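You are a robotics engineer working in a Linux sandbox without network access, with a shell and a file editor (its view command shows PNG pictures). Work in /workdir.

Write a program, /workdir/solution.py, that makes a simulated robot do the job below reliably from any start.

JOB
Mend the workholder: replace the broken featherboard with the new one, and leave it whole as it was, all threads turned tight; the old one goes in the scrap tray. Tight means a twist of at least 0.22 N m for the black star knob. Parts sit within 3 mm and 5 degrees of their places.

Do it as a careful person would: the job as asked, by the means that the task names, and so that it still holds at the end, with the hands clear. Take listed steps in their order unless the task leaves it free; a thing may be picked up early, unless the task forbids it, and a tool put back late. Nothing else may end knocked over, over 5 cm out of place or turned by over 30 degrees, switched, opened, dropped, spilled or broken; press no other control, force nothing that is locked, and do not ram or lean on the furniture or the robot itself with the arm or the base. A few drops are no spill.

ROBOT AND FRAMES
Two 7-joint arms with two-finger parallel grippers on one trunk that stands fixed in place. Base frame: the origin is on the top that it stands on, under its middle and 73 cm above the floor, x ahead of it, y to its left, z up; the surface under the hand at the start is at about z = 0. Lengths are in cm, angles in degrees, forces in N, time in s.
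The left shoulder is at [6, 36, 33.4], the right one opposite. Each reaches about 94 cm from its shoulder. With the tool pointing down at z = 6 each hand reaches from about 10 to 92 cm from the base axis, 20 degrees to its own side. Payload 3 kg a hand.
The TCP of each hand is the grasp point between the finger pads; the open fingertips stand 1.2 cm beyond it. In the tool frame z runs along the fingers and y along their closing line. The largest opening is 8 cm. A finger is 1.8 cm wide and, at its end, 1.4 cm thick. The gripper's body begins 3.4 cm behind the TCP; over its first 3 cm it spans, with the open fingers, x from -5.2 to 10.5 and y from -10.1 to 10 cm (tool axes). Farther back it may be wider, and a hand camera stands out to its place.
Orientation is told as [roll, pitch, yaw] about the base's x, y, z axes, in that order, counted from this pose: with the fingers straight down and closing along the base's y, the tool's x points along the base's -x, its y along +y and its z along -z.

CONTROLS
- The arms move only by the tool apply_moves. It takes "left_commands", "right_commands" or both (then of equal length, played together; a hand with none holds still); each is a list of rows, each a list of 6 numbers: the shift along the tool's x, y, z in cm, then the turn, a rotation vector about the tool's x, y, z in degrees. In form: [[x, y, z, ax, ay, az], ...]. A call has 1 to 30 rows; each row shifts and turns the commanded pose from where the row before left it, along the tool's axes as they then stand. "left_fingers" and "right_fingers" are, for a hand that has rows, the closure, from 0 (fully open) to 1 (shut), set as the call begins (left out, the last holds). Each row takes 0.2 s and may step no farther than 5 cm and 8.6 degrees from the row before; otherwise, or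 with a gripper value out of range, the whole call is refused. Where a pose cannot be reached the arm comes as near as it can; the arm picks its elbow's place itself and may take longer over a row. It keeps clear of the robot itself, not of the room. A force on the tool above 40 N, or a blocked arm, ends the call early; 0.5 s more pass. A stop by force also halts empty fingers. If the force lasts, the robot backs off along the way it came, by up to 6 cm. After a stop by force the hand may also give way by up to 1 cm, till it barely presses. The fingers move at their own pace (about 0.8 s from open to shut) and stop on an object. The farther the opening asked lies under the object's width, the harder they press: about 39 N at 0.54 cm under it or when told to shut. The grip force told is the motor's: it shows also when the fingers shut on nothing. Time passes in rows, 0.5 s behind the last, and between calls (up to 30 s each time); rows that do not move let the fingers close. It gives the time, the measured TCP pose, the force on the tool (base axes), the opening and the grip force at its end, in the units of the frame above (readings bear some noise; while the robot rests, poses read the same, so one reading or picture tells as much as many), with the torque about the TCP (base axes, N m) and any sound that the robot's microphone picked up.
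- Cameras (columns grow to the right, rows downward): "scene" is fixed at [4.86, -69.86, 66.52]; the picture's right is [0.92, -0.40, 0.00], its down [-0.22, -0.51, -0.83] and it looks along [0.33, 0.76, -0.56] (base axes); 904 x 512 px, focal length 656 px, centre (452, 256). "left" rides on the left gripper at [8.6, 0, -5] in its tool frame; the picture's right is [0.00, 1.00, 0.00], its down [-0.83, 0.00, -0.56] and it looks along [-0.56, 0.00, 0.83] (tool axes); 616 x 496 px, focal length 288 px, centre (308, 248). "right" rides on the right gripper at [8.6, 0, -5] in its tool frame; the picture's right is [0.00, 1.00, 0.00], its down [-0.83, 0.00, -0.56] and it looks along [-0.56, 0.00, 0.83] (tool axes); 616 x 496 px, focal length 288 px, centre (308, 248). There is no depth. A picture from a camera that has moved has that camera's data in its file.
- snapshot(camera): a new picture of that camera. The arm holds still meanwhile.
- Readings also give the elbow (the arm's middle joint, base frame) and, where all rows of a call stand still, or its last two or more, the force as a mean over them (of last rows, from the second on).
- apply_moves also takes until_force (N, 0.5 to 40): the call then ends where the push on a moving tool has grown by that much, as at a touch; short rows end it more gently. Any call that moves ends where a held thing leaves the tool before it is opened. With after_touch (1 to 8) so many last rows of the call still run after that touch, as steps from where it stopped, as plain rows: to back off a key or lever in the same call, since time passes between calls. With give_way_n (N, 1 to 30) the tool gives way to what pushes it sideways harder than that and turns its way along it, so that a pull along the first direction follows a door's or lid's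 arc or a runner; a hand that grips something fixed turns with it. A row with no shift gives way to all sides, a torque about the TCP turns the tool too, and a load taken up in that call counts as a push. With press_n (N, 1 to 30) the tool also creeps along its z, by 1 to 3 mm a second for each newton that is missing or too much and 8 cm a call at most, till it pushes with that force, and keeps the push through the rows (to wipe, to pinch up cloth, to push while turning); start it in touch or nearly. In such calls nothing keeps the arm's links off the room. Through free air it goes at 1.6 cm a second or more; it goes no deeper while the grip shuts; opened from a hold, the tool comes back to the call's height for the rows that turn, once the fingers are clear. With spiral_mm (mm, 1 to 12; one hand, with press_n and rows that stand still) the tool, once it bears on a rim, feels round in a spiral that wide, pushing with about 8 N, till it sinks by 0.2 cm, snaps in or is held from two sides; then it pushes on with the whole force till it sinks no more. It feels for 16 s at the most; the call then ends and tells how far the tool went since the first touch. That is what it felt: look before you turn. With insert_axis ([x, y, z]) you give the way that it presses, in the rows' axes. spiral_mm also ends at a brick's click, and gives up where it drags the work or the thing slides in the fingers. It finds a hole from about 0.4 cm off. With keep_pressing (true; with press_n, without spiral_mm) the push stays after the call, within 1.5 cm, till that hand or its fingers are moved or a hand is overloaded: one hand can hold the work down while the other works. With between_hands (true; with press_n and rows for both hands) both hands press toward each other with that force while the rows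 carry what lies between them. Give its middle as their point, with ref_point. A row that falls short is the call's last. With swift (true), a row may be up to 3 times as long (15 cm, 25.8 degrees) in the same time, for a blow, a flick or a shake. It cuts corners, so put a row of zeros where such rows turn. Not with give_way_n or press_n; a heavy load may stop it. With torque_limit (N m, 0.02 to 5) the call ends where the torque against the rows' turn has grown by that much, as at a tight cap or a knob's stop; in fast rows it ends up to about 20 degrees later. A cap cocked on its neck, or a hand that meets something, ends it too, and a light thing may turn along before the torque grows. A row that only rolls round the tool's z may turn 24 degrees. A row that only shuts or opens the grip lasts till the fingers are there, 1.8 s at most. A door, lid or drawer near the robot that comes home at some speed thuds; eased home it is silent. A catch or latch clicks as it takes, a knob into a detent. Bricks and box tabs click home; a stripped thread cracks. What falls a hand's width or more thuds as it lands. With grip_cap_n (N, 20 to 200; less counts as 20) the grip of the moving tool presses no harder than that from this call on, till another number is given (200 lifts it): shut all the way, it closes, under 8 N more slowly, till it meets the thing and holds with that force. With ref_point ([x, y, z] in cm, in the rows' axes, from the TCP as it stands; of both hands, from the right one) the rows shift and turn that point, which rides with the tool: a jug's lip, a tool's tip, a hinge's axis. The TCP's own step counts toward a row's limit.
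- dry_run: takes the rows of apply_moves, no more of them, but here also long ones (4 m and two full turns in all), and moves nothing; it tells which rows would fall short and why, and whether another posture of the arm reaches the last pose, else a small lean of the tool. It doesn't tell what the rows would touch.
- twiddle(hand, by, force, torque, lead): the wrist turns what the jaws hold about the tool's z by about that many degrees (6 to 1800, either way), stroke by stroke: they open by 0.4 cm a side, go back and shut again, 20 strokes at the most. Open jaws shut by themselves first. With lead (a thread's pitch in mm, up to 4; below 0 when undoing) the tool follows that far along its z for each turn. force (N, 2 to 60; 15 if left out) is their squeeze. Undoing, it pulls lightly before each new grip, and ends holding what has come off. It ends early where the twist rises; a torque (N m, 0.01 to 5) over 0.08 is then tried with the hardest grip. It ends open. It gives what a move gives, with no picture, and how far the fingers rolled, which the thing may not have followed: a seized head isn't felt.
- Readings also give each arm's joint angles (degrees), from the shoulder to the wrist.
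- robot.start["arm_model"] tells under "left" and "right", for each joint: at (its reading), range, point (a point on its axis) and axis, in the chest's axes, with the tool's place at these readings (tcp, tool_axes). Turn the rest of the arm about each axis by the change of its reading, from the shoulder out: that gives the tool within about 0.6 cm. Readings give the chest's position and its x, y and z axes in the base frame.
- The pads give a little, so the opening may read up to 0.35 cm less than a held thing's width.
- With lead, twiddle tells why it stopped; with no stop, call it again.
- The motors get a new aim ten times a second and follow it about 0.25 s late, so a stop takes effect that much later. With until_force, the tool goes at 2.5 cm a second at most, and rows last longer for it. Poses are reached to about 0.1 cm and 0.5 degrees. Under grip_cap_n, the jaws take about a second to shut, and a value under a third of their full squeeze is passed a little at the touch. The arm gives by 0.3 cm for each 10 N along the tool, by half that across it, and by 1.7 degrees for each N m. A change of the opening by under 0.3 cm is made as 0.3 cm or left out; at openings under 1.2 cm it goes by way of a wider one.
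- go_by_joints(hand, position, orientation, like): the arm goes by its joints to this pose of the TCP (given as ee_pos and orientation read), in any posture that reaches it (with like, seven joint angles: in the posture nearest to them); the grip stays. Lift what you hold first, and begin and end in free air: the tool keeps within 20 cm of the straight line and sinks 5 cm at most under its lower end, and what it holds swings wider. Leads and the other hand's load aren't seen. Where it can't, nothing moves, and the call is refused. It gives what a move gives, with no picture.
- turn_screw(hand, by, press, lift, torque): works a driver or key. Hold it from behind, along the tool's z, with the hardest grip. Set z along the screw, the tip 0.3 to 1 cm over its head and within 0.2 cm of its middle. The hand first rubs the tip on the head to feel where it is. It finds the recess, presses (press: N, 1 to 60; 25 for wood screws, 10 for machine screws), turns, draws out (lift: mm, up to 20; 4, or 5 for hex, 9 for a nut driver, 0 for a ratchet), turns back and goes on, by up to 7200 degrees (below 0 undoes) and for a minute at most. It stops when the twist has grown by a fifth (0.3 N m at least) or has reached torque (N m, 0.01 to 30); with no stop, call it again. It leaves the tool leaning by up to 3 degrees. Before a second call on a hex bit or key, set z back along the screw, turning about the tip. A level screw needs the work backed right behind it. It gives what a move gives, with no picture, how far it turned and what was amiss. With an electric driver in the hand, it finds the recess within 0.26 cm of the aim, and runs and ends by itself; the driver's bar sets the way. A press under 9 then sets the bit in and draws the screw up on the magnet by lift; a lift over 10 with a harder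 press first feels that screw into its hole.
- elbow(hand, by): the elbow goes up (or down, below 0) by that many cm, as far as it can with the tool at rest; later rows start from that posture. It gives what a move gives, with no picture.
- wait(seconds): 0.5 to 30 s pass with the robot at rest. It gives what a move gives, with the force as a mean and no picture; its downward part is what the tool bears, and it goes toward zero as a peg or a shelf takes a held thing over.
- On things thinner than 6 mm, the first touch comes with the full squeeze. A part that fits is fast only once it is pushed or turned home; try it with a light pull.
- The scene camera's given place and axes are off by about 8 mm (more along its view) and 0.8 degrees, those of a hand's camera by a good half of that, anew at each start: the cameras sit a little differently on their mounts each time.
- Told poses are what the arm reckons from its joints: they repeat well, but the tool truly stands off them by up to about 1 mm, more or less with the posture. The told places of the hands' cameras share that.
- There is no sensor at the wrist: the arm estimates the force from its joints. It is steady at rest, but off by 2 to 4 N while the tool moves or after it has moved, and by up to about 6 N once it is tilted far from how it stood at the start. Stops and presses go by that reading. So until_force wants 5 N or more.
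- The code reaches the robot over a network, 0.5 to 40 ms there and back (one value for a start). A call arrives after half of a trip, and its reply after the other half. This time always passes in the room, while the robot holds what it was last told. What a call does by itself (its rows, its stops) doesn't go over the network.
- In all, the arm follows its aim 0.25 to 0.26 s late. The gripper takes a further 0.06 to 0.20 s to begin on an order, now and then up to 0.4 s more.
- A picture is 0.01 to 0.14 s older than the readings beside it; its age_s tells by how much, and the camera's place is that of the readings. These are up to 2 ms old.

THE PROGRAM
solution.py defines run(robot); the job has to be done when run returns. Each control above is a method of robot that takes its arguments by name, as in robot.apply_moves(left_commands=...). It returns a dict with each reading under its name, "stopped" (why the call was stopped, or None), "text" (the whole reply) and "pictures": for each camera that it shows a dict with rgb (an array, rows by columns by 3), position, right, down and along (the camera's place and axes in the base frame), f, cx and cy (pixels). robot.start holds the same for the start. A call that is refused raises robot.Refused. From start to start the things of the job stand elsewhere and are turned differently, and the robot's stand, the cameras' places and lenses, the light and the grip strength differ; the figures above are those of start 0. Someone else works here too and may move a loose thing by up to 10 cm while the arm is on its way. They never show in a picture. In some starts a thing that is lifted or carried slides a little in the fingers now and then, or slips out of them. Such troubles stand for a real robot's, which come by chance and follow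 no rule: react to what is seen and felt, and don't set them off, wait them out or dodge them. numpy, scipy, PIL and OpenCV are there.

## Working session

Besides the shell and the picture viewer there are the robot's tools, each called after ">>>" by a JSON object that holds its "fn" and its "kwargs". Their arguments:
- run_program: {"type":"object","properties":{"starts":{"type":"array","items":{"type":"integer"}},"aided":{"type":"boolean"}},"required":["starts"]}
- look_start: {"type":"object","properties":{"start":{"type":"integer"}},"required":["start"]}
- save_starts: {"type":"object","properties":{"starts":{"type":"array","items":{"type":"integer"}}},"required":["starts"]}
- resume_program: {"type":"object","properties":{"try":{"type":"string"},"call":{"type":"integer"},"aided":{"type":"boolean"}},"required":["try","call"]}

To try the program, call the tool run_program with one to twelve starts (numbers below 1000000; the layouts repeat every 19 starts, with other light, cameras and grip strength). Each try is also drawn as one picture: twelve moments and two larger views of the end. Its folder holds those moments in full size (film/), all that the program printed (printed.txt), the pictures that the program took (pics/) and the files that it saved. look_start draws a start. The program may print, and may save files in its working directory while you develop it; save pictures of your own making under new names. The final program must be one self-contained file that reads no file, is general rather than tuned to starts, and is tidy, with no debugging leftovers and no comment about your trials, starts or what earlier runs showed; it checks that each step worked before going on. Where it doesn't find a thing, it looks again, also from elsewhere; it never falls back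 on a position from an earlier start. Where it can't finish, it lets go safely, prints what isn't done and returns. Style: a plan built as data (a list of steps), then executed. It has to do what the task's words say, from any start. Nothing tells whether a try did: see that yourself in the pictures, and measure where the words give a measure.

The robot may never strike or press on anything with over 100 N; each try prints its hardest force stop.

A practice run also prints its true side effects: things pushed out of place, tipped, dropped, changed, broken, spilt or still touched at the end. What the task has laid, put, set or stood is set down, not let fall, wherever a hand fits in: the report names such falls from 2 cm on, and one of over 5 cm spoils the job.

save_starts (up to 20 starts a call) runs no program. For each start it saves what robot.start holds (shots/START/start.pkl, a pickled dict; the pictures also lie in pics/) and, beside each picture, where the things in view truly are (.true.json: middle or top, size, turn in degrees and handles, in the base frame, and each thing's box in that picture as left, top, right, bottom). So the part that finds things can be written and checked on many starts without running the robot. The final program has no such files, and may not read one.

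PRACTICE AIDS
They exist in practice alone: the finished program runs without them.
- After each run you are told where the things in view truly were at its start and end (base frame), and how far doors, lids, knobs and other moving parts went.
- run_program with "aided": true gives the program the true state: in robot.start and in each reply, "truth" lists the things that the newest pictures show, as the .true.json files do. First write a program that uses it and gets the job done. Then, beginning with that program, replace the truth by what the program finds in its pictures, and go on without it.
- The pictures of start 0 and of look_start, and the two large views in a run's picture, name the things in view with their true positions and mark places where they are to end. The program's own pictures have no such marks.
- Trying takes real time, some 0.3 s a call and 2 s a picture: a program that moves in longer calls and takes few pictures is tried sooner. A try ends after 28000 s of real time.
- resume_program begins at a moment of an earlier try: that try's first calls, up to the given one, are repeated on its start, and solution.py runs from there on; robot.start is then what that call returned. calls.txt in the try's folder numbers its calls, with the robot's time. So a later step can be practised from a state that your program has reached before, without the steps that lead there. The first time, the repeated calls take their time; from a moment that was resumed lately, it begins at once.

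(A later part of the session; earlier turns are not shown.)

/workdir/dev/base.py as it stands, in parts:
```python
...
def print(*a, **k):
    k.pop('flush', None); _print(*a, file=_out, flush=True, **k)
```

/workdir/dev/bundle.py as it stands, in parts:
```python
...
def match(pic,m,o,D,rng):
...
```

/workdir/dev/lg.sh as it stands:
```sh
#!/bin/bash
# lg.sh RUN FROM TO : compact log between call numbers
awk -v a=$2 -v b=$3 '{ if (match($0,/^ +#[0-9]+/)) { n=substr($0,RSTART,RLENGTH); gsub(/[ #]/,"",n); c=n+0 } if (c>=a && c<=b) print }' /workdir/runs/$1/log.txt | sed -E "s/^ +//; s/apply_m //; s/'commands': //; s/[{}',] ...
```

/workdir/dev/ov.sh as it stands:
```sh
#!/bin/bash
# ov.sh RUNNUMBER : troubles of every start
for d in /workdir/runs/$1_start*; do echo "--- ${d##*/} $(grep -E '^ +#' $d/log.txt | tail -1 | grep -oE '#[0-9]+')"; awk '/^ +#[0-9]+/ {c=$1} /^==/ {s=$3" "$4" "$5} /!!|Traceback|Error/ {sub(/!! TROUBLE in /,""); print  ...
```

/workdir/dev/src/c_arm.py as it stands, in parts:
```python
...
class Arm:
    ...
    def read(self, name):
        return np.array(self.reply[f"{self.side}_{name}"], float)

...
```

>>> {"fn": "run_program", "kwargs": {"starts": [1,2,3,4,5,6,9,11,12,13,16,17], "aided": true}}

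```text
start 1: the program ran to its end; ended at 545 s after 261 calls; force stops 0; side effects: none; picture: runs/012_start1/film.png
truly, at the start (base frame, cm): new featherboard middle [31.0, -30.3, 0.7], turned -103.0 degrees; walnut spacer middle [35.5, 0.5, 4.2], turned -90.0 degrees; orange featherboard middle [35.5, -2.9, 5.9], turned -90.0 degrees; thick brass washer middle [35.5, 4.5, 7.0], turned -90.0 degrees; thick brass washer middle [35.5, -3.5, 7.0], turned -90.0 degrees; black star knob middle [35.5, 4.5, 8.7], turned -90.0 degrees; black star knob middle [35.5, -3.5, 8.7], turned -90.0 degrees; broken featherboard middle [35.5, -2.9, 2.5], turned -90.0 degrees; feather scrap top [25.2, 18.2, 0.4], turned -75.0 degrees; featherboard leaflet middle [55.6, -3.5, 13.3], turned -82.0 degrees; scrap tray middle [25.2, 18.2, 1.5], turned -75.0 degrees
truly, at the end (base frame, cm): new featherboard middle [31.0, -30.3, 0.7], turned -103.0 degrees; walnut spacer middle [37.2, 37.5, 1.0], turned -90.0 degrees; orange featherboard middle [17.7, -7.4, 0.7], turned -120.0 degrees; thick brass washer middle [43.6, -26.5, 0.4], turned -90.0 degrees; thick brass washer middle [47.4, 33.6, 0.4], turned 85.0 degrees; black star knob middle [25.4, -22.4, 1.4], turned -28.0 degrees; black star knob middle [43.4, 25.7, 1.4], turned -89.0 degrees; broken featherboard middle [24.5, 16.8, 1.1], turned -159.0 degrees; feather scrap top [25.2, 18.2, 0.4], turned -75.0 degrees
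Stopped: the left hand did not arrive. Not done: scrap broken featherboard; fit new featherboard; fit spacer; fit orange featherboard; fit front washer; fit rear washer; screw_on front knob; screw_on rear knob; withdraw

start 2: the program ran to its end; ended at 1210 s after 386 calls; force stops 0; side effects: none; picture: runs/012_start2/film.png
truly, at the start (base frame, cm): new featherboard middle [29.2, -1.4, 0.7], turned 121.0 degrees; walnut spacer middle [35.5, 25.5, 4.2], turned -90.0 degrees; orange featherboard middle [35.5, 22.1, 5.9], turned -90.0 degrees; thick brass washer middle [35.5, 29.5, 7.0], turned -90.0 degrees; thick brass washer middle [35.5, 21.5, 7.0], turned -90.0 degrees; black star knob middle [35.5, 29.5, 8.7], turned -90.0 degrees; black star knob middle [35.5, 21.5, 8.7], turned -90.0 degrees; broken featherboard middle [35.5, 22.1, 2.5], turned -90.0 degrees; feather scrap top [36.4, 50.4, 0.4], turned -90.0 degrees; featherboard leaflet middle [57.9, 18.5, 13.3], turned -102.0 degrees; scrap tray middle [36.4, 50.4, 1.5], turned -90.0 degrees
truly, at the end (base frame, cm): new featherboard middle [29.2, -1.4, 0.7], turned 121.0 degrees; walnut spacer middle [35.5, 25.5, 4.2], turned -90.0 degrees; orange featherboard middle [35.5, 22.1, 5.9], turned -90.0 degrees; thick brass washer middle [35.5, 29.5, 7.0], turned -90.0 degrees; thick brass washer middle [35.5, 21.5, 7.0], turned -90.0 degrees; black star knob middle [35.5, 29.5, 8.7], turned -90.0 degrees; black star knob middle [35.5, 21.5, 8.7], turned -90.0 degrees; broken featherboard middle [35.5, 22.1, 2.5], turned -90.0 degrees; feather scrap top [36.4, 50.4, 0.4], turned -90.0 degrees
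Stopped: the rear knob is not where it was. Not done: put_aside rear knob; put_aside front knob; put_aside rear washer; put_aside front washer; put_aside orange featherboard; put_aside spacer; scrap broken featherboard; fit new featherboard; fit spacer; fit orange featherboard; fit front washer; fit rear washer; screw_on front knob; screw_on rear knob; withdraw

start 3: the program ran to its end; ended at 1098 s after 532 calls; force stops 0; side effects: none; picture: runs/012_start3/film.png
truly, at the start (base frame, cm): new featherboard middle [41.0, -37.4, 0.7], turned -111.0 degrees; walnut spacer middle [40.5, -4.5, 4.2], turned -90.0 degrees; orange featherboard middle [40.5, -7.9, 5.9], turned -90.0 degrees; thick brass washer middle [40.5, -0.5, 7.0], turned -90.0 degrees; thick brass washer middle [40.5, -8.5, 7.0], turned -90.0 degrees; black star knob middle [40.5, -0.5, 8.7], turned -90.0 degrees; black star knob middle [40.5, -8.5, 8.7], turned -90.0 degrees; broken featherboard middle [40.5, -7.9, 2.5], turned -90.0 degrees; feather scrap top [34.1, 23.5, 0.4], turned -70.0 degrees; featherboard leaflet middle [64.6, 4.1, 13.3], turned -93.0 degrees
truly, at the end (base frame, cm): new featherboard middle [40.5, -7.9, 2.5], turned -91.0 degrees; walnut spacer middle [40.5, -4.5, 4.2], turned -90.0 degrees; orange featherboard middle [40.6, -8.0, 5.9], turned -90.0 degrees; thick brass washer middle [40.5, -0.6, 7.0], turned -97.0 degrees; thick brass washer middle [40.6, -8.5, 7.0], turned 23.0 degrees; black star knob middle [40.5, -0.5, 8.7], turned 178.0 degrees; black star knob middle [40.5, -8.5, 8.7], turned -180.0 degrees; broken featherboard middle [34.0, 23.3, 1.1], turned -160.0 degrees; feather scrap top [34.1, 23.5, 0.4], turned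 -70.0 degrees
The workholder is mended.

start 4: the program ran to its end; ended at 712 s after 288 calls; force stops 0; side effects: none; picture: runs/012_start4/film.png
truly, at the start (base frame, cm): new featherboard middle [11.6, 14.8, 0.7], turned 51.0 degrees; walnut spacer middle [25.5, 3.5, 4.2], turned -135.0 degrees; orange featherboard middle [23.0, 1.1, 5.9], turned -135.0 degrees; thick brass washer middle [28.3, 6.4, 7.0], turned -135.0 degrees; thick brass washer middle [22.6, 0.7, 7.0], turned -135.0 degrees; black star knob middle [28.3, 6.4, 8.7], turned -135.0 degrees; black star knob middle [22.6, 0.7, 8.7], turned -135.0 degrees; broken featherboard middle [23.0, 1.1, 2.5], turned -135.0 degrees; feather scrap top [42.4, 27.6, 0.4], turned -165.0 degrees; featherboard leaflet middle [44.9, -12.9, 13.3], turned -135.0 degrees; scrap tray middle [42.4, 27.6, 1.5], turned -165.0 degrees
truly, at the end (base frame, cm): new featherboard middle [11.6, 14.8, 0.7], turned 51.0 degrees; walnut spacer middle [33.0, 19.7, 1.0], turned -75.0 degrees; orange featherboard middle [56.8, 25.3, 0.7], turned -75.0 degrees; thick brass washer middle [23.2, 18.3, 0.4], turned -143.0 degrees; thick brass washer middle [24.7, 28.2, 0.4], turned 174.0 degrees; black star knob middle [42.0, 8.7, 1.4], turned -75.0 degrees; black star knob middle [16.7, -16.8, 1.4], turned 106.0 degrees; broken featherboard middle [42.1, 27.8, 1.1], turned 105.0 degrees; feather scrap top [42.4, 27.6, 0.4], turned -165.0 degrees
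Stopped: no way to take the new featherboard to the studs. Not done: fit new featherboard; fit spacer; fit orange featherboard; fit front washer; fit rear washer; screw_on front knob; screw_on rear knob; withdraw

start 5: the program ran to its end; ended at 925 s after 444 calls; force stops 1, the hardest at 40 N; side effects: none; picture: runs/012_start5/film.png
truly, at the start (base frame, cm): new featherboard middle [41.5, -14.9, 0.7], turned -60.0 degrees; walnut spacer middle [40.5, 20.5, 4.2], turned -90.0 degrees; orange featherboard middle [40.5, 17.1, 5.9], turned -90.0 degrees; thick brass washer middle [40.5, 24.5, 7.0], turned -90.0 degrees; thick brass washer middle [40.5, 16.5, 7.0], turned -90.0 degrees; black star knob middle [40.5, 24.5, 8.7], turned -90.0 degrees; black star knob middle [40.5, 16.5, 8.7], turned -90.0 degrees; broken featherboard middle [40.5, 17.1, 2.5], turned -90.0 degrees; feather scrap top [35.3, 40.2, 0.4], turned -68.0 degrees; scrap tray middle [35.3, 40.2, 1.5], turned -68.0 degrees; featherboard leaflet middle [64.0, 26.2, 13.3], turned -90.0 degrees
truly, at the end (base frame, cm): new featherboard middle [40.6, 17.1, 2.5], turned -90.0 degrees; walnut spacer middle [40.6, 20.6, 4.2], turned -90.0 degrees; orange featherboard middle [40.4, 17.1, 5.9], turned -90.0 degrees; thick brass washer middle [40.5, 24.5, 7.0], turned -83.0 degrees; thick brass washer middle [40.4, 16.5, 7.0], turned -97.0 degrees; black star knob middle [40.5, 24.5, 8.7], turned 116.0 degrees; black star knob middle [40.5, 16.5, 8.7], turned -61.0 degrees; broken featherboard middle [35.5, 40.0, 1.1], turned -158.0 degrees; feather scrap top [35.3, 40.2, 0.4], turned -68.0 degrees
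The workholder is mended.

start 6: the program ran to its end; ended at 968 s after 459 calls; force stops 1, the hardest at 40 N; side effects: none; picture: runs/012_start6/film.png
truly, at the start (base frame, cm): new featherboard middle [38.8, -21.7, 0.7], turned -75.0 degrees; walnut spacer middle [40.5, 10.5, 4.2], turned -90.0 degrees; orange featherboard middle [40.5, 7.1, 5.9], turned -90.0 degrees; thick brass washer middle [40.5, 14.5, 7.0], turned -90.0 degrees; thick brass washer middle [40.5, 6.5, 7.0], turned -90.0 degrees; black star knob middle [40.5, 14.5, 8.7], turned -90.0 degrees; black star knob middle [40.5, 6.5, 8.7], turned -90.0 degrees; broken featherboard middle [40.5, 7.1, 2.5], turned -90.0 degrees; feather scrap top [53.1, 32.4, 0.4], turned -95.0 degrees; featherboard leaflet middle [63.6, 1.5, 13.3], turned -94.0 degrees; scrap tray middle [53.1, 32.4, 1.5], turned -95.0 degrees
truly, at the end (base frame, cm): new featherboard middle [40.5, 7.0, 2.5], turned -90.0 degrees; walnut spacer middle [40.4, 10.6, 4.2], turned -90.0 degrees; orange featherboard middle [40.6, 7.1, 5.9], turned -90.0 degrees; thick brass washer middle [40.6, 14.6, 7.0], turned -90.0 degrees; thick brass washer middle [40.6, 6.5, 7.0], turned -98.0 degrees; black star knob middle [40.5, 14.5, 8.7], turned -61.0 degrees; black star knob middle [40.5, 6.5, 8.7], turned 177.0 degrees; broken featherboard middle [53.1, 32.3, 1.1], turned -5.0 degrees; feather scrap top [53.1, 32.4, 0.4], turned -95.0 degrees
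The workholder is mended.

start 9: the program ran to its end; ended at 1221 s after 513 calls; force stops 3, the hardest at 46 N; side effects: none; picture: runs/012_start9/film.png
truly, at the start (base frame, cm): new featherboard middle [19.6, -15.2, 0.7], turned 140.0 degrees; walnut spacer middle [32.5, 10.6, 4.2], turned -135.0 degrees; orange featherboard middle [30.1, 8.2, 5.9], turned -135.0 degrees; thick brass washer middle [35.4, 13.4, 7.0], turned -135.0 degrees; thick brass washer middle [29.7, 7.8, 7.0], turned -135.0 degrees; black star knob middle [35.4, 13.4, 8.7], turned -135.0 degrees; black star knob middle [29.7, 7.8, 8.7], turned -135.0 degrees; broken featherboard middle [30.1, 8.2, 2.5], turned -135.0 degrees; feather scrap top [52.6, 34.3, 0.4], turned -138.0 degrees; featherboard leaflet middle [51.9, -6.4, 13.3], turned -133.0 degrees; scrap tray middle [52.6, 34.3, 1.5], turned -138.0 degrees
truly, at the end (base frame, cm): new featherboard middle [30.0, 8.1, 2.5], turned -135.0 degrees; orange featherboard middle [30.1, 8.2, 5.9], turned -135.0 degrees; thick brass washer middle [35.3, 13.5, 7.0], turned -137.0 degrees; thick brass washer middle [29.6, 7.8, 7.0], turned -144.0 degrees; black star knob middle [35.4, 13.4, 8.7], turned 67.0 degrees; black star knob middle [29.7, 7.8, 8.7], turned -110.0 degrees; broken featherboard middle [52.8, 34.4, 1.1], turned -48.0 degrees; feather scrap top [52.6, 34.3, 0.4], turned -138.0 degrees
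The workholder is mended.

start 11: the program ran to its end; ended at 1071 s after 481 calls; force stops 0; side effects: none; picture: runs/012_start11/film.png
truly, at the start (base frame, cm): new featherboard middle [27.7, 33.6, 0.7], turned 159.0 degrees; walnut spacer middle [53.7, 31.8, 4.2], turned -135.0 degrees; orange featherboard middle [51.3, 29.4, 5.9], turned -135.0 degrees; thick brass washer middle [56.6, 34.6, 7.0], turned -135.0 degrees; thick brass washer middle [50.9, 29.0, 7.0], turned -135.0 degrees; black star knob middle [56.6, 34.6, 8.7], turned -135.0 degrees; black star knob middle [50.9, 29.0, 8.7], turned -135.0 degrees; broken featherboard middle [51.3, 29.4, 2.5], turned -135.0 degrees; feather scrap top [71.9, 56.3, 0.4], turned -124.0 degrees; featherboard leaflet middle [62.4, 13.4, 13.3], turned -138.0 degrees
truly, at the end (base frame, cm): new featherboard middle [51.3, 29.4, 2.5], turned -135.0 degrees; walnut spacer middle [53.7, 31.9, 4.2], turned -135.0 degrees; orange featherboard middle [51.4, 29.4, 5.9], turned -135.0 degrees; thick brass washer middle [56.6, 34.6, 7.0], turned -142.0 degrees; thick brass washer middle [51.0, 29.0, 7.0], turned 21.0 degrees; black star knob middle [56.6, 34.6, 8.7], turned -172.0 degrees; black star knob middle [50.9, 29.0, 8.7], turned -163.0 degrees; broken featherboard middle [72.0, 56.6, 1.1], turned -34.0 degrees; feather scrap top [71.9, 56.3, 0.4], turned -124.0 degrees
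The workholder is mended.

start 12: the program ran to its end; ended at 1057 s after 519 calls; force stops 1, the hardest at 40 N; side effects: none; picture: runs/012_start12/film.png
truly, at the start (base frame, cm): new featherboard middle [26.6, -11.0, 0.7], turned 81.0 degrees; walnut spacer middle [40.5, -4.5, 4.2], turned -90.0 degrees; orange featherboard middle [40.5, -7.9, 5.9], turned -90.0 degrees; thick brass washer middle [40.5, -0.5, 7.0], turned -90.0 degrees; thick brass washer middle [40.5, -8.5, 7.0], turned -90.0 degrees; black star knob middle [40.5, -0.5, 8.7], turned -90.0 degrees; black star knob middle [40.5, -8.5, 8.7], turned -90.0 degrees; broken featherboard middle [40.5, -7.9, 2.5], turned -90.0 degrees; feather scrap top [37.1, 18.2, 0.4], turned -88.0 degrees; featherboard leaflet middle [65.7, -19.2, 13.3], turned -87.0 degrees; scrap tray middle [37.1, 18.2, 1.5], turned -88.0 degrees
truly, at the end (base frame, cm): new featherboard middle [40.6, -8.0, 2.5], turned -90.0 degrees; walnut spacer middle [40.6, -4.6, 4.2], turned -90.0 degrees; orange featherboard middle [40.6, -8.0, 5.9], turned -90.0 degrees; thick brass washer middle [40.4, -0.5, 7.0], turned -84.0 degrees; thick brass washer middle [40.4, -8.5, 7.0], turned -97.0 degrees; black star knob middle [40.5, -0.5, 8.7], turned 55.0 degrees; black star knob middle [40.5, -8.5, 8.7], turned -62.0 degrees; broken featherboard middle [37.2, 18.2, 1.1], turned 2.0 degrees; feather scrap top [37.1, 18.2, 0.4], turned -88.0 degrees
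The workholder is mended.

start 13: the program ran to its end; ended at 1040 s after 495 calls; force stops 0; side effects: none; picture: runs/012_start13/film.png
truly, at the start (base frame, cm): new featherboard middle [20.2, 20.1, 0.7], turned 46.0 degrees; walnut spacer middle [40.5, 45.5, 4.2], turned -90.0 degrees; orange featherboard middle [40.5, 42.1, 5.9], turned -90.0 degrees; thick brass washer middle [40.5, 49.5, 7.0], turned -90.0 degrees; thick brass washer middle [40.5, 41.5, 7.0], turned -90.0 degrees; black star knob middle [40.5, 49.5, 8.7], turned -90.0 degrees; black star knob middle [40.5, 41.5, 8.7], turned -90.0 degrees; broken featherboard middle [40.5, 42.1, 2.5], turned -90.0 degrees; feather scrap top [28.7, 73.4, 0.4], turned -78.0 degrees; featherboard leaflet middle [60.0, 40.4, 13.3], turned -95.0 degrees
truly, at the end (base frame, cm): new featherboard middle [40.5, 42.0, 2.5], turned -90.0 degrees; walnut spacer middle [40.5, 45.4, 4.2], turned -89.0 degrees; orange featherboard middle [40.6, 42.2, 5.9], turned -90.0 degrees; thick brass washer middle [40.5, 49.6, 7.0], turned 82.0 degrees; thick brass washer middle [40.5, 41.6, 7.0], turned -98.0 degrees; black star knob middle [40.5, 49.5, 8.7], turned 113.0 degrees; black star knob middle [40.5, 41.5, 8.7], turned -5.0 degrees; broken featherboard middle [28.7, 73.3, 1.1], turned 12.0 degrees; feather scrap top [28.7, 73.4, 0.4], turned -78.0 degrees
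The workholder is mended.

start 16: the program ran to its end; ended at 1079 s after 523 calls; force stops 0; side effects: none; picture: runs/012_start16/film.png
truly, at the start (base frame, cm): new featherboard middle [28.1, -30.0, 0.7], turned 81.0 degrees; walnut spacer middle [40.5, -4.5, 4.2], turned -90.0 degrees; orange featherboard middle [40.5, -7.9, 5.9], turned -90.0 degrees; thick brass washer middle [40.5, -0.5, 7.0], turned -90.0 degrees; thick brass washer middle [40.5, -8.5, 7.0], turned -90.0 degrees; black star knob middle [40.5, -0.5, 8.7], turned -90.0 degrees; black star knob middle [40.5, -8.5, 8.7], turned -90.0 degrees; broken featherboard middle [40.5, -7.9, 2.5], turned -90.0 degrees; feather scrap top [27.0, 20.3, 0.4], turned -77.0 degrees; featherboard leaflet middle [60.7, -9.8, 13.3], turned -84.0 degrees
truly, at the end (base frame, cm): new featherboard middle [40.5, -7.9, 2.5], turned -90.0 degrees; walnut spacer middle [40.5, -4.6, 4.2], turned -90.0 degrees; orange featherboard middle [40.5, -8.0, 5.9], turned -90.0 degrees; thick brass washer middle [40.6, -0.6, 7.0], turned -90.0 degrees; thick brass washer middle [40.5, -8.5, 7.0], turned -173.0 degrees; black star knob middle [40.5, -0.5, 8.7], turned -58.0 degrees; black star knob middle [40.5, -8.5, 8.7], turned -59.0 degrees; broken featherboard middle [26.8, 20.3, 1.1], turned -167.0 degrees; feather scrap top [27.0, 20.3, 0.4], turned -77.0 degrees
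The workholder is mended.

start 17: the program ran to its end; ended at 906 s after 461 calls; force stops 0; side effects: none; picture: runs/012_start17/film.png
truly, at the start (base frame, cm): new featherboard middle [27.3, -31.2, 0.7], turned -34.0 degrees; walnut spacer middle [40.5, 5.5, 4.2], turned -90.0 degrees; orange featherboard middle [40.5, 2.1, 5.9], turned -90.0 degrees; thick brass washer middle [40.5, 9.5, 7.0], turned -90.0 degrees; thick brass washer middle [40.5, 1.5, 7.0], turned -90.0 degrees; black star knob middle [40.5, 9.5, 8.7], turned -90.0 degrees; black star knob middle [40.5, 1.5, 8.7], turned -90.0 degrees; broken featherboard middle [40.5, 2.1, 2.5], turned -90.0 degrees; feather scrap top [39.5, 32.1, 0.4], turned -90.0 degrees; scrap tray middle [39.5, 32.1, 1.5], turned -90.0 degrees; featherboard leaflet middle [59.7, 3.3, 13.3], turned -92.0 degrees
truly, at the end (base frame, cm): new featherboard middle [40.5, 2.0, 2.5], turned -90.0 degrees; walnut spacer middle [40.6, 5.4, 4.2], turned -90.0 degrees; orange featherboard middle [40.6, 2.0, 5.9], turned -90.0 degrees; thick brass washer middle [40.5, 9.6, 7.0], turned -82.0 degrees; thick brass washer middle [40.5, 1.5, 7.0], turned -82.0 degrees; black star knob middle [40.5, 9.5, 8.7], turned -70.0 degrees; black star knob middle [40.5, 1.5, 8.7], turned -60.0 degrees; broken featherboard middle [39.6, 32.3, 1.1], turned 0.0 degrees; feather scrap top [39.5, 32.1, 0.4], turned -90.0 degrees
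The workholder is mended.
```

```bash
cd /workdir; N=7 dev/ov.sh 012; grep -h "force on the tool was\|above 40\|STOP.*force" runs/012_*/log.txt | grep -v "changed by as much" | cut -c1-250 | head
```

```text
--- 012_start1 #261
  #147 [put_aside rear washer] take rear washer table : the rear washer left the fingers
  #206 [put_aside spacer call] take spacer table : the left hand did not arrive
  #207 [put_aside spacer call] recover spacer : the left hand did not arrive
  #242 [scrap broken fb] set_down left tray  : the left hand did not arrive
  #245 [scrap broken fb] set_down left tray  : the left hand did not arrive
  #248 [scrap broken fb] set_down left tray  : the left hand did not arrive
  #252 [scrap broken fb] calibrate right workholder : the left hand did not arrive
--- 012_start11 #481
  #425 [screw_on rear knob] screw_down left rear knob : the fingers did not get the rear knob
--- 012_start12 #519
  #202 [put_aside spacer call] take spacer table : the spacer left the fingers
  #255 [fit new fb] set_down left table  : the left hand did not arrive
  #255 [fit new fb] slide_on left : the new fb cannot go to the studs as it is held
  #255 [fit new fb] slide_on left : the new fb cannot go to the studs as it is held
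  #268 [fit new fb] take new fb studs : the new fb left the fingers
  #269 [fit new fb] look_round new fb  : the left hand did not arrive
  #487 [screw_on rear knob] screw_down left rear knob : the fingers did not get the rear knob
--- 012_start13 #495
  #225 [fit new fb] calibrate right new fb : the right hand did not arrive
  #310 [fit orange fb] take orange fb studs : something is in the way of the orange fb
--- 012_start16 #523
  #314 [fit front washer] take front washer studs : the front washer left the fingers
  #383 [screw_on front knob] screw_down left front knob : the fingers did not get the front knob
  #462 [screw_on rear knob] screw_down left rear knob : the fingers did not get the rear knob
--- 012_start17 #461
--- 012_start2 #386
  #56 [put_aside rear knob] take rear knob table : the rear knob is not where it was
  #103 [put_aside rear knob] take rear knob table : the rear knob is not where it was
  #149 [put_aside rear knob] take rear knob table : the rear knob is not where it was
  #196 [put_aside rear knob] take rear knob table : the rear knob is not where it was
  #243 [put_aside rear knob] take rear knob table : the rear knob is not where it was
  #290 [put_aside rear knob] take rear knob table : the rear knob is not where it was
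  #337 [put_aside rear knob] take rear knob table : the rear knob is not where it was
--- 012_start3 #532
  #285 [fit orange fb] take orange fb studs : the orange fb left the fingers
  #319 [fit front washer] take front washer studs : the fingers did not get the front washer
  #322 [fit front washer] look_round front washer  : the left hand did not arrive
  #389 [screw_on front knob] screw_down left front knob : the fingers did not get the front knob
  #468 [screw_on rear knob] screw_down left rear knob : the fingers did not get the rear knob
--- 012_start4 #288
  #172 [put_aside front washer] set_down right table  : the right hand did not arrive
  #241 [fit new fb] take new fb studs : no way to take the new fb to the studs
  #247 [fit new fb] take new fb studs : no way to take the new fb to the studs
  #256 [fit new fb] take new fb studs : no way to take the new fb to the studs
  #262 [fit new fb] take new fb studs : no way to take the new fb to the studs
  #268 [fit new fb] take new fb studs : no way to take the new fb to the studs
  #274 [fit new fb] take new fb studs : no way to take the new fb to the studs
--- 012_start5 #444
--- 012_start6 #459
  #336 [screw_on front knob] screw_down left front knob : the fingers did not get the front knob
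--- 012_start9 #513
  #361 [screw_on front knob] screw_down right front knob : the fingers did not get the front knob
  #449 [screw_on rear knob] start_thread right rear knob : the thread did not take the rear knob
  #481 [screw_on rear knob] twist_tight right rear knob : the rear knob does not get tight
    #387 apply_m l {'commands': 20} t759.2 [40.6, -8.48, 10.42] [-0.1, -0.2, -141.0] F [0.6, 0.1, 1.5] Mz 0.01 w 3.92 q [26.0, 26.0, 25.0, 124.0, -19.0, 34.0, -76.0] STOP stopped in row 3 (left hand): the force on the tool passed its limit at 40 N (t
    #395 apply_m l {'commands': 11} t809.9 [40.19, 24.63, 10.35] [-0.1, 0.1, -21.8] F [-2.3, -1.4, 1.2] Mz -0.04 w 3.86 q [0.0, -1.0, 18.0, 163.0, 1.0, 18.0, -4.0] STOP stopped in row 3 (left hand): the force on the tool passed its limit at 40 N (the
    #329 apply_m l {'commands': 8, 'until_force': 8.0} t645.5 [40.52, 6.53, 10.47] [-0.9, -0.3, -150.3] F [-3.2, 1.2, 4.6] Mz 0.25 w 3.74 q [-24.0, 22.0, 59.0, 143.0, -38.0, 32.0, -83.0] STOP stopped in row 6 (left hand): the force on the tool passed
    #355 apply_m r {'commands': 24} t717.1 [29.56, 7.72, 10.38] [0.1, -0.3, -168.3] F [4.7, 0.4, 1.1] Mz -0.04 w 4.19 q [22.0, 20.0, 37.0, 137.0, -24.0, 30.0, -113.0] STOP stopped in row 21 (right hand): the force on the tool passed its limit at 40 N
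    #408 apply_m r {'commands': 1, 'fingers': 1.0} t852.4 [29.75, 7.76, 10.24] [-0.1, 0.0, 148.9] F [0.5, -0.1, 2.3] Mz 0.21 w 3.74 q [-66.0, -25.0, 132.0, 136.0, 36.0, 32.0, -113.0] STOP stopped in row 1 (right hand): the force on the tool passed it
    #465 apply_m r {'commands': 19, 'torque_limit': 0.35} t1002.3 [34.55, 13.8, 9.77] [0.5, -0.7, 153.4] F [4.2, 2.7, 0.4] Mz 0.01 w 3.76 q [24.0, 32.0, 36.0, 120.0, -29.0, 37.0, -74.0] STOP stopped in row 6 (right hand): the force on the tool passed
```

```bash
cd /workdir; W=200 dev/lg.sh 012_start6 322 338 | grep -v "^T\|search"; echo ....; W=200 dev/lg.sh 012_start16 372 384| grep -v "^T\|search"; echo ....; Q=1 W=230 dev/lg.sh 012_start9 346 362| grep -v "^T\|search"
```

```text
#322 l 1 fingers: 1 t631.2 [38.79 45.47 2.21] [0 0 31.1] F [0.9 -0.3 1.1] w 3.74 
#323 l 10 t633.7 [38.81 45.45 13.58] [0.5 0.1 31] F [-0.1 -0.1 2.3] w 3.74 
#324 l 23 t638.9 [40.68 6.43 13.43] [0 0.1 -149.9] F [1.2 0.3 0] Mz 0 w 3.74 
#325 snap s039
> remeasure left  ([40.57 10.48 -0] np.float64(-89.9) 0.0)
> look_in_hand left ([-0.11 -0.07 2.21] [0 0 60] 0.0)
#326 l 1 t641.6 [40.65 6.45 13.43] [0 0.1 -150.2] F [0.8 0.5 0.5] w 3.74 
#327 l 3 t642.8 [40.68 6.51 11.39] [0 0.1 -150.2] F [0.5 1.3 0.2] w 3.74 
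#328 l 3 uf: 8 t643.9 [40.66 6.41 10.88] [0 0.1 -150.2] F [1.5 0.7 2] w 3.74 
#329 l 8 uf: 8 t645.5 [40.52 6.53 10.47] [-0.9 -0.3 -150.3] F [-3.2 1.2 4.6] w 3.74 STOP r6 the force on the tool passed its limit at 40 N (the readings are from after the stop); the commanded pose is
X [stops so far: 1 the hardest at 40 N]
#330 l 20 t650 [40.76 6.57 10.41] [-0.8 -0.6 7.2] F [2.6 5.3 0.6] Mz -0.53 w 4.17 
#331 l 28 press_n: 5 t656.2 [40.27 6.66 10.33] [-0.9 -0.4 145.3] F [-11.1 7 5.6] w 4.17 
#332 l 5 uf: 8 t657.3 [40.27 6.66 10.33] [-1 -0.5 145.6] F [-1.9 0 1.3] w 4.17 STOP r3 touch
#333 l 1 t658.1 [40.27 6.66 10.33] [-1 -0.4 145.2] F [-1.2 0.1 1.6] w 4.17 
#334 l 1 fingers: 0.35 t659 [40.27 6.66 10.32] [-1 -0.4 144.9] F [-1.5 -0.1 1.1] w 5.17 
#335 l 9 t661.3 [40.58 6.51 10.35] [0.2 -0.1 -34.8] F [-1.5 1.4 1.1] w 5.17 
#336 l 1 fingers: 1 t663 [40.61 6.43 10.32] [0.1 0 -35] F [0.2 1 1.1] w 4.17 
!! TROUBLE in screw_down left front knob : the fingers did not get the front knob
#337 l 1 fingers: 0.33 t663.9 [40.61 6.43 10.31] [0.1 0 -35] F [0.2 1.3 1] w 5.36 
#338 l 2 t664.9 [40.59 6.47 13.45] [0.1 -0.1 -35] F [-1.2 0 1] w 5.36 
....
#372 snap s045
> remeasure left  ([40.39 -4.5 -0] np.float64(-89.9) 0.0)
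> look_in_hand left ([0.12 -0.03 2.24] [0.3 -0 179.5] 0.2)
#373 l 1 t704.2 [40.37 -8.55 13.52] [-0.1 -0.2 -149.5] F [0.6 1.7 -1.3] w 3.75 
#374 l 3 t705.4 [40.3 -8.59 11.46] [-0.1 -0.2 -149.5] F [1.1 1.7 -1.5] w 3.75 
#375 l 3 uf: 8 t706.5 [40.3 -8.56 10.97] [-0.2 -0.2 -149.5] F [-0.9 2.1 0.5] w 3.75 
#376 l 8 uf: 8 t708.1 [40.41 -8.55 10.44] [-0.2 -0.2 -149.5] F [0.1 1.8 0.8] w 3.75 STOP r5 touch
#377 l 19 t712.5 [40.46 -8.5 10.51] [0 -0.3 -4.8] F [1.4 3.6 -2.7] Mz -0.67 w 4.2 
#378 l 28 press_n: 5 t718.6 [40.49 -8.53 10.42] [-0.2 0 133.3] F [4.2 2.4 5.1] w 4.17 
#379 l 5 uf: 8 t720 [40.49 -8.52 10.42] [-0.3 0.1 133.4] F [3.5 -0.4 -1.7] w 4.17 STOP r4 touch
#380 l 1 t720.7 [40.49 -8.52 10.42] [-0.3 0.1 133.4] F [6.8 -0.7 -2.1] w 4.17 
#381 l 1 fingers: 0.35 t722.1 [40.49 -8.53 10.41] [-0.3 0.1 133.4] F [0.2 1.2 -1.2] w 5.19 
#382 l 11 t724.8 [40.22 -8.49 10.32] [-0.3 0.3 13.1] F [-1.5 2 -2.7] w 5.19 
#383 l 1 fingers: 1 t726.3 [40.24 -8.57 10.34] [-0.5 0.4 12.8] F [0.4 -1.1 -1.6] w 4.17 
!! TROUBLE in screw_down left front knob : the fingers did not get the front knob
#384 l 1 fingers: 0.33 t727.8 [40.24 -8.57 10.34] [-0.5 0.4 12.8] F [-1 3.3 -1.8] w 5.37 
....
#346 r 7 uf: 9 t697.8 [27.59 25.04 2.11] [0.1 -0.1 165.1] F [1.6 -0.8 0.2] w 5.36 q [49 47 22 101 -28 37 -78] 
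#347 r 1 fingers: 1 t699.2 [27.59 25.04 2.12] [0.1 -0.1 165.1] F [1.7 -0.8 0.3] w 3.74 q [49 47 22 101 -28 37 -78] 
#348 r 10 t701.7 [27.58 25 13.45] [-0.1 0 165.1] F [0.8 1.5 0.4] w 3.74 q [44 35 29 104 -22 46 -81] 
#349 r 16 t705.4 [29.57 7.55 13.39] [-0.2 -0.1 44.6] F [1.5 -0.2 0.8] w 3.74 q [50 11 12 138 -5 31 20] 
#350 snap s046
> remeasure right  ([32.5 10.43 -0] np.float64(-135.3) 0.0)
> look_in_hand right ([0.05 -0.1 2.18] [-0.2 -0.2 -179.6] 0.1)
#351 r 1 t708.2 [29.57 7.7 13.38] [0.3 -0.2 44.2] F [3 2 0.5] w 3.74 q [49 11 12 138 -4 30 20] 
#352 r 3 t709.3 [29.58 7.73 11.37] [0.3 -0.2 44.2] F [0.9 0.3 0.8] w 3.74 q [50 14 11 138 -5 28 21] 
#353 r 3 uf: 8 t710.4 [29.64 7.78 10.82] [0.3 -0.3 44.2] F [0.5 0.2 -0.5] w 3.74 q [50 15 11 138 -6 27 22] 
#354 r 8 uf: 8 t712.4 [29.72 7.75 10.3] [0.4 -0.2 44.1] F [3 1.3 1.1] w 3.74 q [50 16 11 138 -6 26 22] STOP r7 touch
#355 r 24 t717.1 [29.56 7.72 10.38] [0.1 -0.3 -168.3] F [4.7 0.4 1.1] w 4.19 q [22 20 37 137 -24 30 -113] STOP r21 the force on the tool passed its limit at 40 N (the readings are from after the stop); the commanded pose is now th
X [stops so far: 1 the hardest at 40 N]
#356 r 24 press_n: 5 t722.4 [29.86 7.76 10.33] [0.1 -0.6 4] F [3.5 9.1 4.9] w 4.19 q [55 16 6 138 -4 26 61] 
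#357 r 5 uf: 8 t723.3 [29.86 7.76 10.33] [0.1 -0.6 3.9] F [1.4 0.8 0.1] w 4.19 q [55 16 6 138 -5 26 61] STOP r2 touch
#358 r 1 t724 [29.86 7.76 10.33] [0 -0.6 3.9] F [1.3 0.3 0.1] w 4.19 q [55 16 6 138 -5 26 61] 
#359 r 1 fingers: 0.35 t724.9 [29.86 7.76 10.32] [0 -0.6 3.9] F [1.2 -0.1 -0.1] w 5.18 q [55 16 6 138 -5 26 61] 
#360 r 12 t727.8 [29.64 7.58 10.37] [0 0 -115.4] F [1.4 1 -0.1] w 5.18 q [11 23 47 136 -34 32 -159] 
#361 r 1 fingers: 1 t729.3 [29.62 7.58 10.36] [0.1 0 -115.6] F [2.3 1.4 -0.2] w 4.19 q [11 23 47 136 -34 32 -159] 
!! TROUBLE in screw_down right front knob : the fingers did not get the front knob
#362 r 1 fingers: 0.33 t730.2 [29.62 7.58 10.35] [0.1 0 -115.6] F [2.3 1.3 -0.4] w 5.39 q [11 23 47 136 -34 32 -159] 
```

```bash
cd /workdir; cat > dev/calls.py <<'E'
import re,ast,glob
def calls(d):
    out=[]; step=''
    for l in open(d+'/log.txt'):
        if l.startswith('=='): step=l[11:].split(' call')[0]
        m=re.match(r"\s+#(\d+) (\S+) ([lr]) (\{.*?\}) t([\d.]+) (\[.*?\]) (\[.*?\]) F (\[.*?\]) Mz (\S+) w (\S+) q (\[.*?\]) ?(.*)",l)
        if m: out.append(dict(n=int(m[1]),name=m[2],h=m[3],o=ast.literal_eval(m[4]),t=float(m[5]),p=eval(m[6]),r=eval(m[7]),F=eval(m[8]),M=float(m[9]),w=float(m[10]),q=eval(m[11]),stop=m[12],step=step))
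    return out
E
cat > dev/t8.py <<'E'
import sys; exec(open('/workdir/dev/calls.py').read())
for d in sorted(sum([glob.glob(f'/workdir/runs/{r}_*') for r in sys.argv[1:]],[])):
    c=calls(d)
    for i,x in enumerate(c):
        if x['o'].get('press_n')==5 and 'screw' in x['step']:
            a,b=c[i-2],c[i-1]
            print(d[-12:].split('/')[-1],x['n'],'touch z',a['p'][2],'F',a['F'][2],'sp' if 'spiral_mm' in a['o'] else '  ','| back rows',b['o']['commands'],'z',b['p'][2],'Fz',b['F'][2],'M',b['M'],'w',b['w'],'| fwd',x['o']['commands'],x['p'][2],x['M'],x['w'],'| pull',c[i+1]['p'][2])
E
python3 dev/t8.py 011 012
```

```text
011_start0 368 touch z 10.74 F 1.6    | back rows 21 z 10.78 Fz 2.0 M 0.04 w 3.74 | fwd 29 10.46 0.11 3.74 | pull 10.47
011_start0 430 touch z 10.36 F -1.9    | back rows 23 z 10.37 Fz 0.4 M -0.07 w 3.86 | fwd 8 10.34 -0.01 3.86 | pull 10.34
011_start7 361 touch z 10.33 F 1.2    | back rows 1 z 10.34 Fz 0.4 M -1.38 w 3.75 | fwd 27 10.23 -0.24 3.72 | pull 10.23
011_start7 429 touch z 10.4 F 1.1    | back rows 2 z 10.39 Fz 3.2 M -1.68 w 3.78 | fwd 28 10.3 -0.13 3.75 | pull 10.3
012_start11 358 touch z 10.35 F 1.2    | back rows 25 z 10.4 Fz -0.5 M -1.03 w 3.98 | fwd 29 10.31 -0.05 3.97 | pull 10.31
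012_start11 420 touch z 10.34 F 0.2    | back rows 5 z 10.31 Fz 0.6 M -0.7 w 4.19 | fwd 30 10.25 0.02 4.19 | pull 10.25
012_start12 388 touch z 10.43 F 2.4    | back rows 20 z 10.42 Fz 1.5 M 0.01 w 3.92 | fwd 12 10.38 0.08 3.92 | pull 10.38
012_start12 454 touch z 10.33 F 0.7    | back rows 7 z 10.35 Fz -0.1 M -0.27 w 3.96 | fwd 30 10.24 0.13 3.92 | pull 10.24
012_start13 392 touch z 10.42 F -1.1    | back rows 15 z 10.44 Fz 0.2 M 0.01 w 3.94 | fwd 30 10.34 0.13 3.9 | pull 10.34
012_start13 454 touch z 10.39 F 1.9    | back rows 17 z 10.44 Fz 2.0 M -0.78 w 3.81 | fwd 30 10.37 0.38 3.81 | pull 10.37
012_start13 455 touch z 10.44 F 2.0    | back rows 30 z 10.37 Fz 5.7 M 0.38 w 3.81 | fwd 1 10.37 0.34 3.81 | pull 10.37
012_start16 378 touch z 10.44 F 0.8    | back rows 19 z 10.51 Fz -2.7 M -0.67 w 4.2 | fwd 28 10.42 0.07 4.17 | pull 10.42
012_start16 457 touch z 10.28 F -0.6    | back rows 20 z 10.34 Fz -2.2 M -0.51 w 4.2 | fwd 28 10.27 0.09 4.2 | pull 10.27
012_start17 351 touch z 10.7 F -0.4    | back rows 23 z 10.73 Fz 0.9 M 0.11 w 3.8 | fwd 29 10.67 0.12 3.77 | pull 10.67
012_start17 413 touch z 10.35 F 1.5    | back rows 24 z 10.37 Fz -0.3 M -0.57 w 3.77 | fwd 30 10.27 -0.1 3.75 | pull 10.27
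012_start3 384 touch z 10.36 F 1.2    | back rows 20 z 10.42 Fz -1.9 M -0.57 w 4.18 | fwd 29 10.3 0.0 4.18 | pull 10.3
012_start3 463 touch z 10.39 F -3.4    | back rows 21 z 10.46 Fz -2.0 M -0.43 w 4.1 | fwd 29 10.37 -0.1 4.07 | pull 10.37
012_start5 334 touch z 10.31 F -0.6    | back rows 10 z 10.35 Fz 1.1 M -1.31 w 3.93 | fwd 30 10.27 -0.16 3.91 | pull 10.27
012_start5 396 touch z 10.35 F 2.2    | back rows 11 z 10.35 Fz 1.2 M -0.04 w 3.86 | fwd 21 10.29 -0.13 3.8 | pull 10.29
012_start6 331 touch z 10.47 F 4.6    | back rows 20 z 10.41 Fz 0.6 M -0.53 w 4.17 | fwd 28 10.33 0.02 4.17 | pull 10.33
012_start6 411 touch z 10.39 F 0.9    | back rows 9 z 10.37 Fz 1.8 M -1.12 w 3.79 | fwd 30 10.27 0.11 3.76 | pull 10.27
012_start9 356 touch z 10.3 F 1.1    | back rows 24 z 10.38 Fz 1.1 M -0.04 w 4.19 | fwd 24 10.33 0.27 4.19 | pull 10.33
012_start9 448 touch z 10.46 F 2.4    | back rows 17 z 10.55 Fz -0.8 M 0.23 w 3.77 | fwd 29 10.48 0.13 3.77 | pull 10.81
012_start9 459 touch z 10.56 F 6.1 sp | back rows 17 z 10.36 Fz 8.1 M -1.26 w 3.94 | fwd 28 10.26 0.12 3.74 | pull 10.26
```

```bash
cd /workdir; Q=1 W=200 dev/lg.sh 012_start9 401 412| grep -v "^T\|search"; echo ...; W=180 dev/lg.sh 012_start9 441 484| grep -v "^T\|search\|fingers: 0"
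```

```text
#401 r 24 torque_limit: 0.35 t836.4 [29.83 7.7 10.18] [0.3 -0.2 -31.7] F [5.8 7.3 -0.8] w 3.74 q [-46 -47 110 133 64 50 51] 
#402 r 1 fingers: 0.35 t837.8 [29.83 7.69 10.17] [0.2 -0.2 -31.8] F [1.7 0.5 -0.8] w 5.26 q [-46 -47 110 133 64 50 51] 
#403 r 11 t840.5 [29.68 7.61 10.24] [0.2 0.3 -151.1] F [0.9 1.5 -0.9] w 5.26 q [-78 -20 142 137 25 29 -165] 
#404 r 1 fingers: 1 t842 [29.59 7.69 10.21] [0.1 0.2 -151.6] F [0.7 5.9 1] w 3.74 q [-78 -20 142 137 25 29 -164] 
#405 r 24 torque_limit: 0.35 t847.4 [29.86 7.69 10.16] [0.2 -0.2 -31.2] F [11.8 6.6 0.3] w 3.74 q [-46 -47 110 133 64 50 50] 
#406 r 1 fingers: 0.35 t849.1 [29.87 7.69 10.15] [0.2 -0.2 -31.1] F [4.1 0 0.7] w 5.26 q [-46 -47 110 133 64 50 50] 
#407 r 9 t851.5 [29.65 7.56 10.21] [-0.1 0 149] F [2.4 0.2 -0.3] w 5.26 q [-66 -24 131 136 36 32 -113] 
#408 r 1 fingers: 1 t852.4 [29.75 7.76 10.24] [-0.1 0 148.9] F [0.5 -0.1 2.3] w 3.74 q [-66 -25 132 136 36 32 -113] STOP r1 the force on the tool passed its limit at 40 N (the readings are from after 
X [stops so far: 2 the hardest at 40 N]
#409 r 19 torque_limit: 0.35 t857.3 [29.72 7.76 10.19] [0.1 0.2 -39.1] F [8.4 10.6 -5.5] w 3.8 q [-45 -47 110 133 65 50 58] 
#410 r 1 fingers: 0.35 t858.6 [29.73 7.77 10.19] [0.1 0.2 -39.3] F [1.7 0.2 0.3] w 5.18 q [-45 -48 110 132 65 50 58] 
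#411 r 11 t861.3 [29.71 7.62 9.78] [0 0.2 -158.3] F [1.8 -0.5 0.3] w 5.18 q [-78 -21 143 137 26 29 -159] 
#412 r 1 fingers: 1 t862.7 [29.68 7.74 9.81] [0 0.3 -158.6] F [0 3 0.3] w 3.78 q [-78 -21 143 137 27 29 -159] 
...
#441 r 15 t937.3 [35.4 13.16 13.5] [0.2 0.2 104.4] F [1.7 2.2 -0.6] w 3.77 
#442 snap s053
> remeasure right  ([32.46 10.41 -0] np.float64(-135.3) 0.0)
> look_in_hand right ([-0.03 -0.09 2.16] [-0.3 0.1 120.1] 0.3)
#443 r 1 t940.3 [35.15 13.24 13.48] [0.2 0.2 104.8] F [1.9 2.4 -0.1] w 3.77 
#444 r 3 t941.4 [35.19 13.17 11.35] [0.2 0.2 104.8] F [2.4 0.9 -0.6] Mz 0.3 w 3.77 
#445 r 3 uf: 8 t942.5 [35.18 13.23 10.93] [0.2 0.2 104.8] F [1.8 2.1 -1.1] Mz 0.4 w 3.77 
#446 r 8 uf: 8 t944.1 [35.31 13.28 10.46] [0.2 0.2 104.8] F [2.6 2.4 2.4] w 3.78 STOP r5 touch
#447 r 17 t948.1 [35.39 13.32 10.55] [0.1 0.5 -120.4] F [3.6 6.5 -0.8] w 3.77 
#448 r 29 press_n: 5 t954.5 [35.39 13.42 10.48] [0.8 -0.5 14.4] F [5.3 4.3 4] w 3.77 
#449 r 5 uf: 8 t956 [35.24 13.28 10.81] [0.3 0.1 14] F [1.7 1.1 -2.5] w 3.76 
!! TROUBLE in start_thread right rear knob : the thread did not take the rear knob
#450 r 6 uf: 25 t957.7 [35.25 13.35 13.18] [0.3 0.1 14] F [1.1 1.6 -0.2] w 3.76 
#451 r 12 t960.6 [35.06 13.12 13.21] [0.9 0.8 104.3] F [2.6 0 1] w 3.76 
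#452 snap s054
> remeasure right  ([32.48 10.38 -0] np.float64(-135.2) 0.0)
> look_in_hand right ([-0.06 -0.12 2.36] [-0.3 0.1 120.8] 0.3)
#453 r 1 t963.2 [35.22 13.04 13.31] [0.5 0.4 103.7] F [3.3 0.6 -0.4] w 3.76 
#454 r 3 t964.3 [35.15 13.04 11.45] [0.6 0.5 103.7] F [1.6 1.4 0] w 3.76 
#455 r 3 uf: 8 t965.4 [35.18 13.11 10.95] [0.6 0.5 103.7] F [1.5 0.3 -1] w 3.76 
#456 r 8 uf: 8 t967.2 [35.39 13.33 10.58] [0.6 0.2 103.7] F [2.7 4.4 -0.5] w 3.74 STOP r6 touch
#457 r 10 press_n: 8 spiral_mm: 4 t984.3 [35.39 13.33 10.56] [0.4 0.1 104] F [5.7 4.6 6.1] w 3.74 
X [the right tool went since the first touch: [0 0 -0.02]]
#458 r 17 t988.4 [34.94 12.84 10.36] [0.5 -0.3 -124] F [-2.4 -5.3 8.1] Mz -1.26 w 3.94 
#459 r 28 press_n: 5 t994.5 [35.74 13.5 10.26] [0.7 -0.6 15.2] F [11.3 18.1 4.7] w 3.74 
#460 r 5 uf: 8 t995.1 [35.74 13.51 10.26] [0.7 -0.3 15.2] F [-0.6 1.6 -0.8] w 3.74 STOP r1 touch
#461 r 1 t995.8 [35.74 13.51 10.26] [0.4 0.3 15.2] F [-1.4 -1.9 -0.3] w 3.74 
#463 r 9 t999 [34.9 12.57 9.81] [0.9 -0.9 -163.4] F [1.7 0 0.1] w 5.26 
#464 r 1 fingers: 1 t1000.6 [34.47 13.08 9.77] [0.1 -0.9 -163] F [-2.7 20 1.2] Mz 0.37 w 3.78 
#465 r 19 torque_limit: 0.35 t1002.3 [34.55 13.8 9.77] [0.5 -0.7 153.4] F [4.2 2.7 0.4] w 3.76 STOP r6 the force on the tool passed its limit at 46 N (the readings are from after t
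X [stops so far: 3 the hardest at 46 N]
#467 r 6 t1004.9 [35.25 13.18 10.32] [-0.1 0.3 -146.3] F [2.4 1.6 -1] w 5.16 
#468 r 1 fingers: 1 t1006.5 [35.18 13.29 10.33] [-0.2 0.2 -146.6] F [-1.9 3.2 1] w 3.77 
#469 twiddle r by: 480 force: 30 lead: 1.25 torque: 0.5 t1037.2 [35.37 13.45 10.23] [-0.1 -0.5 93.2] F [0.9 1.1 0.3] w 5.75 
X [fingers rolled: 480 strokes: 4]
#471 r 7 t1040.1 [35.37 13.14 10.22] [0.3 -0.1 -146.6] F [2 0.6 -1.6] w 5.15 
#472 r 1 fingers: 1 t1041.7 [35.25 13.31 10.24] [0.1 0 -146.6] F [2 6 0.3] w 3.74 
#473 twiddle r by: 480 force: 30 lead: 1.25 torque: 0.5 t1071.8 [35.37 13.36 10.11] [0.4 0.4 93.1] F [0.7 1.1 0.5] w 5.75 
X [fingers rolled: 480 strokes: 4]
#475 r 7 t1074.7 [35.27 13.24 10.11] [0.3 0.4 -146.3] F [2.7 1.8 -1.7] w 5.26 
#476 r 1 fingers: 1 t1076.3 [35.24 13.32 10.06] [0.1 0.2 -146.6] F [1 3.9 -0.1] w 3.74 
#477 twiddle r by: 480 force: 30 lead: 1.25 torque: 0.5 t1106.7 [35.36 13.4 9.93] [-0.5 -0.2 92.9] F [1.2 1.3 -1.4] w 5.75 
X [fingers rolled: 480 strokes: 4]
#479 r 7 t1109.5 [35.31 13.17 9.91] [0 0.1 -146.7] F [2.7 -0.3 0.1] Mz 0.3 w 5.26 
#480 r 1 fingers: 1 t1110.9 [35.22 13.31 9.89] [-0.1 0.2 -147.1] F [-0.3 4.6 0.1] w 3.74 
#481 twiddle r by: 480 force: 30 lead: 1.25 torque: 0.5 t1141.7 [35.38 13.38 9.78] [-0.8 -0.9 92.7] F [0.8 1.2 0] w 5.75 
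X [fingers rolled: 480 strokes: 4]
!! TROUBLE in twist_tight right rear knob : the rear knob does not get tight
#483 r 2 t1143.5 [35.35 13.39 13.49] [-0.8 -1 92.7] F [1.9 1.4 -0.4] w 6.95 
#484 r 9 t1146 [43.76 -11.23 34.01] [0.1 0.1 33.3] F [1.1 1.5 0.6] w 6.95 
```

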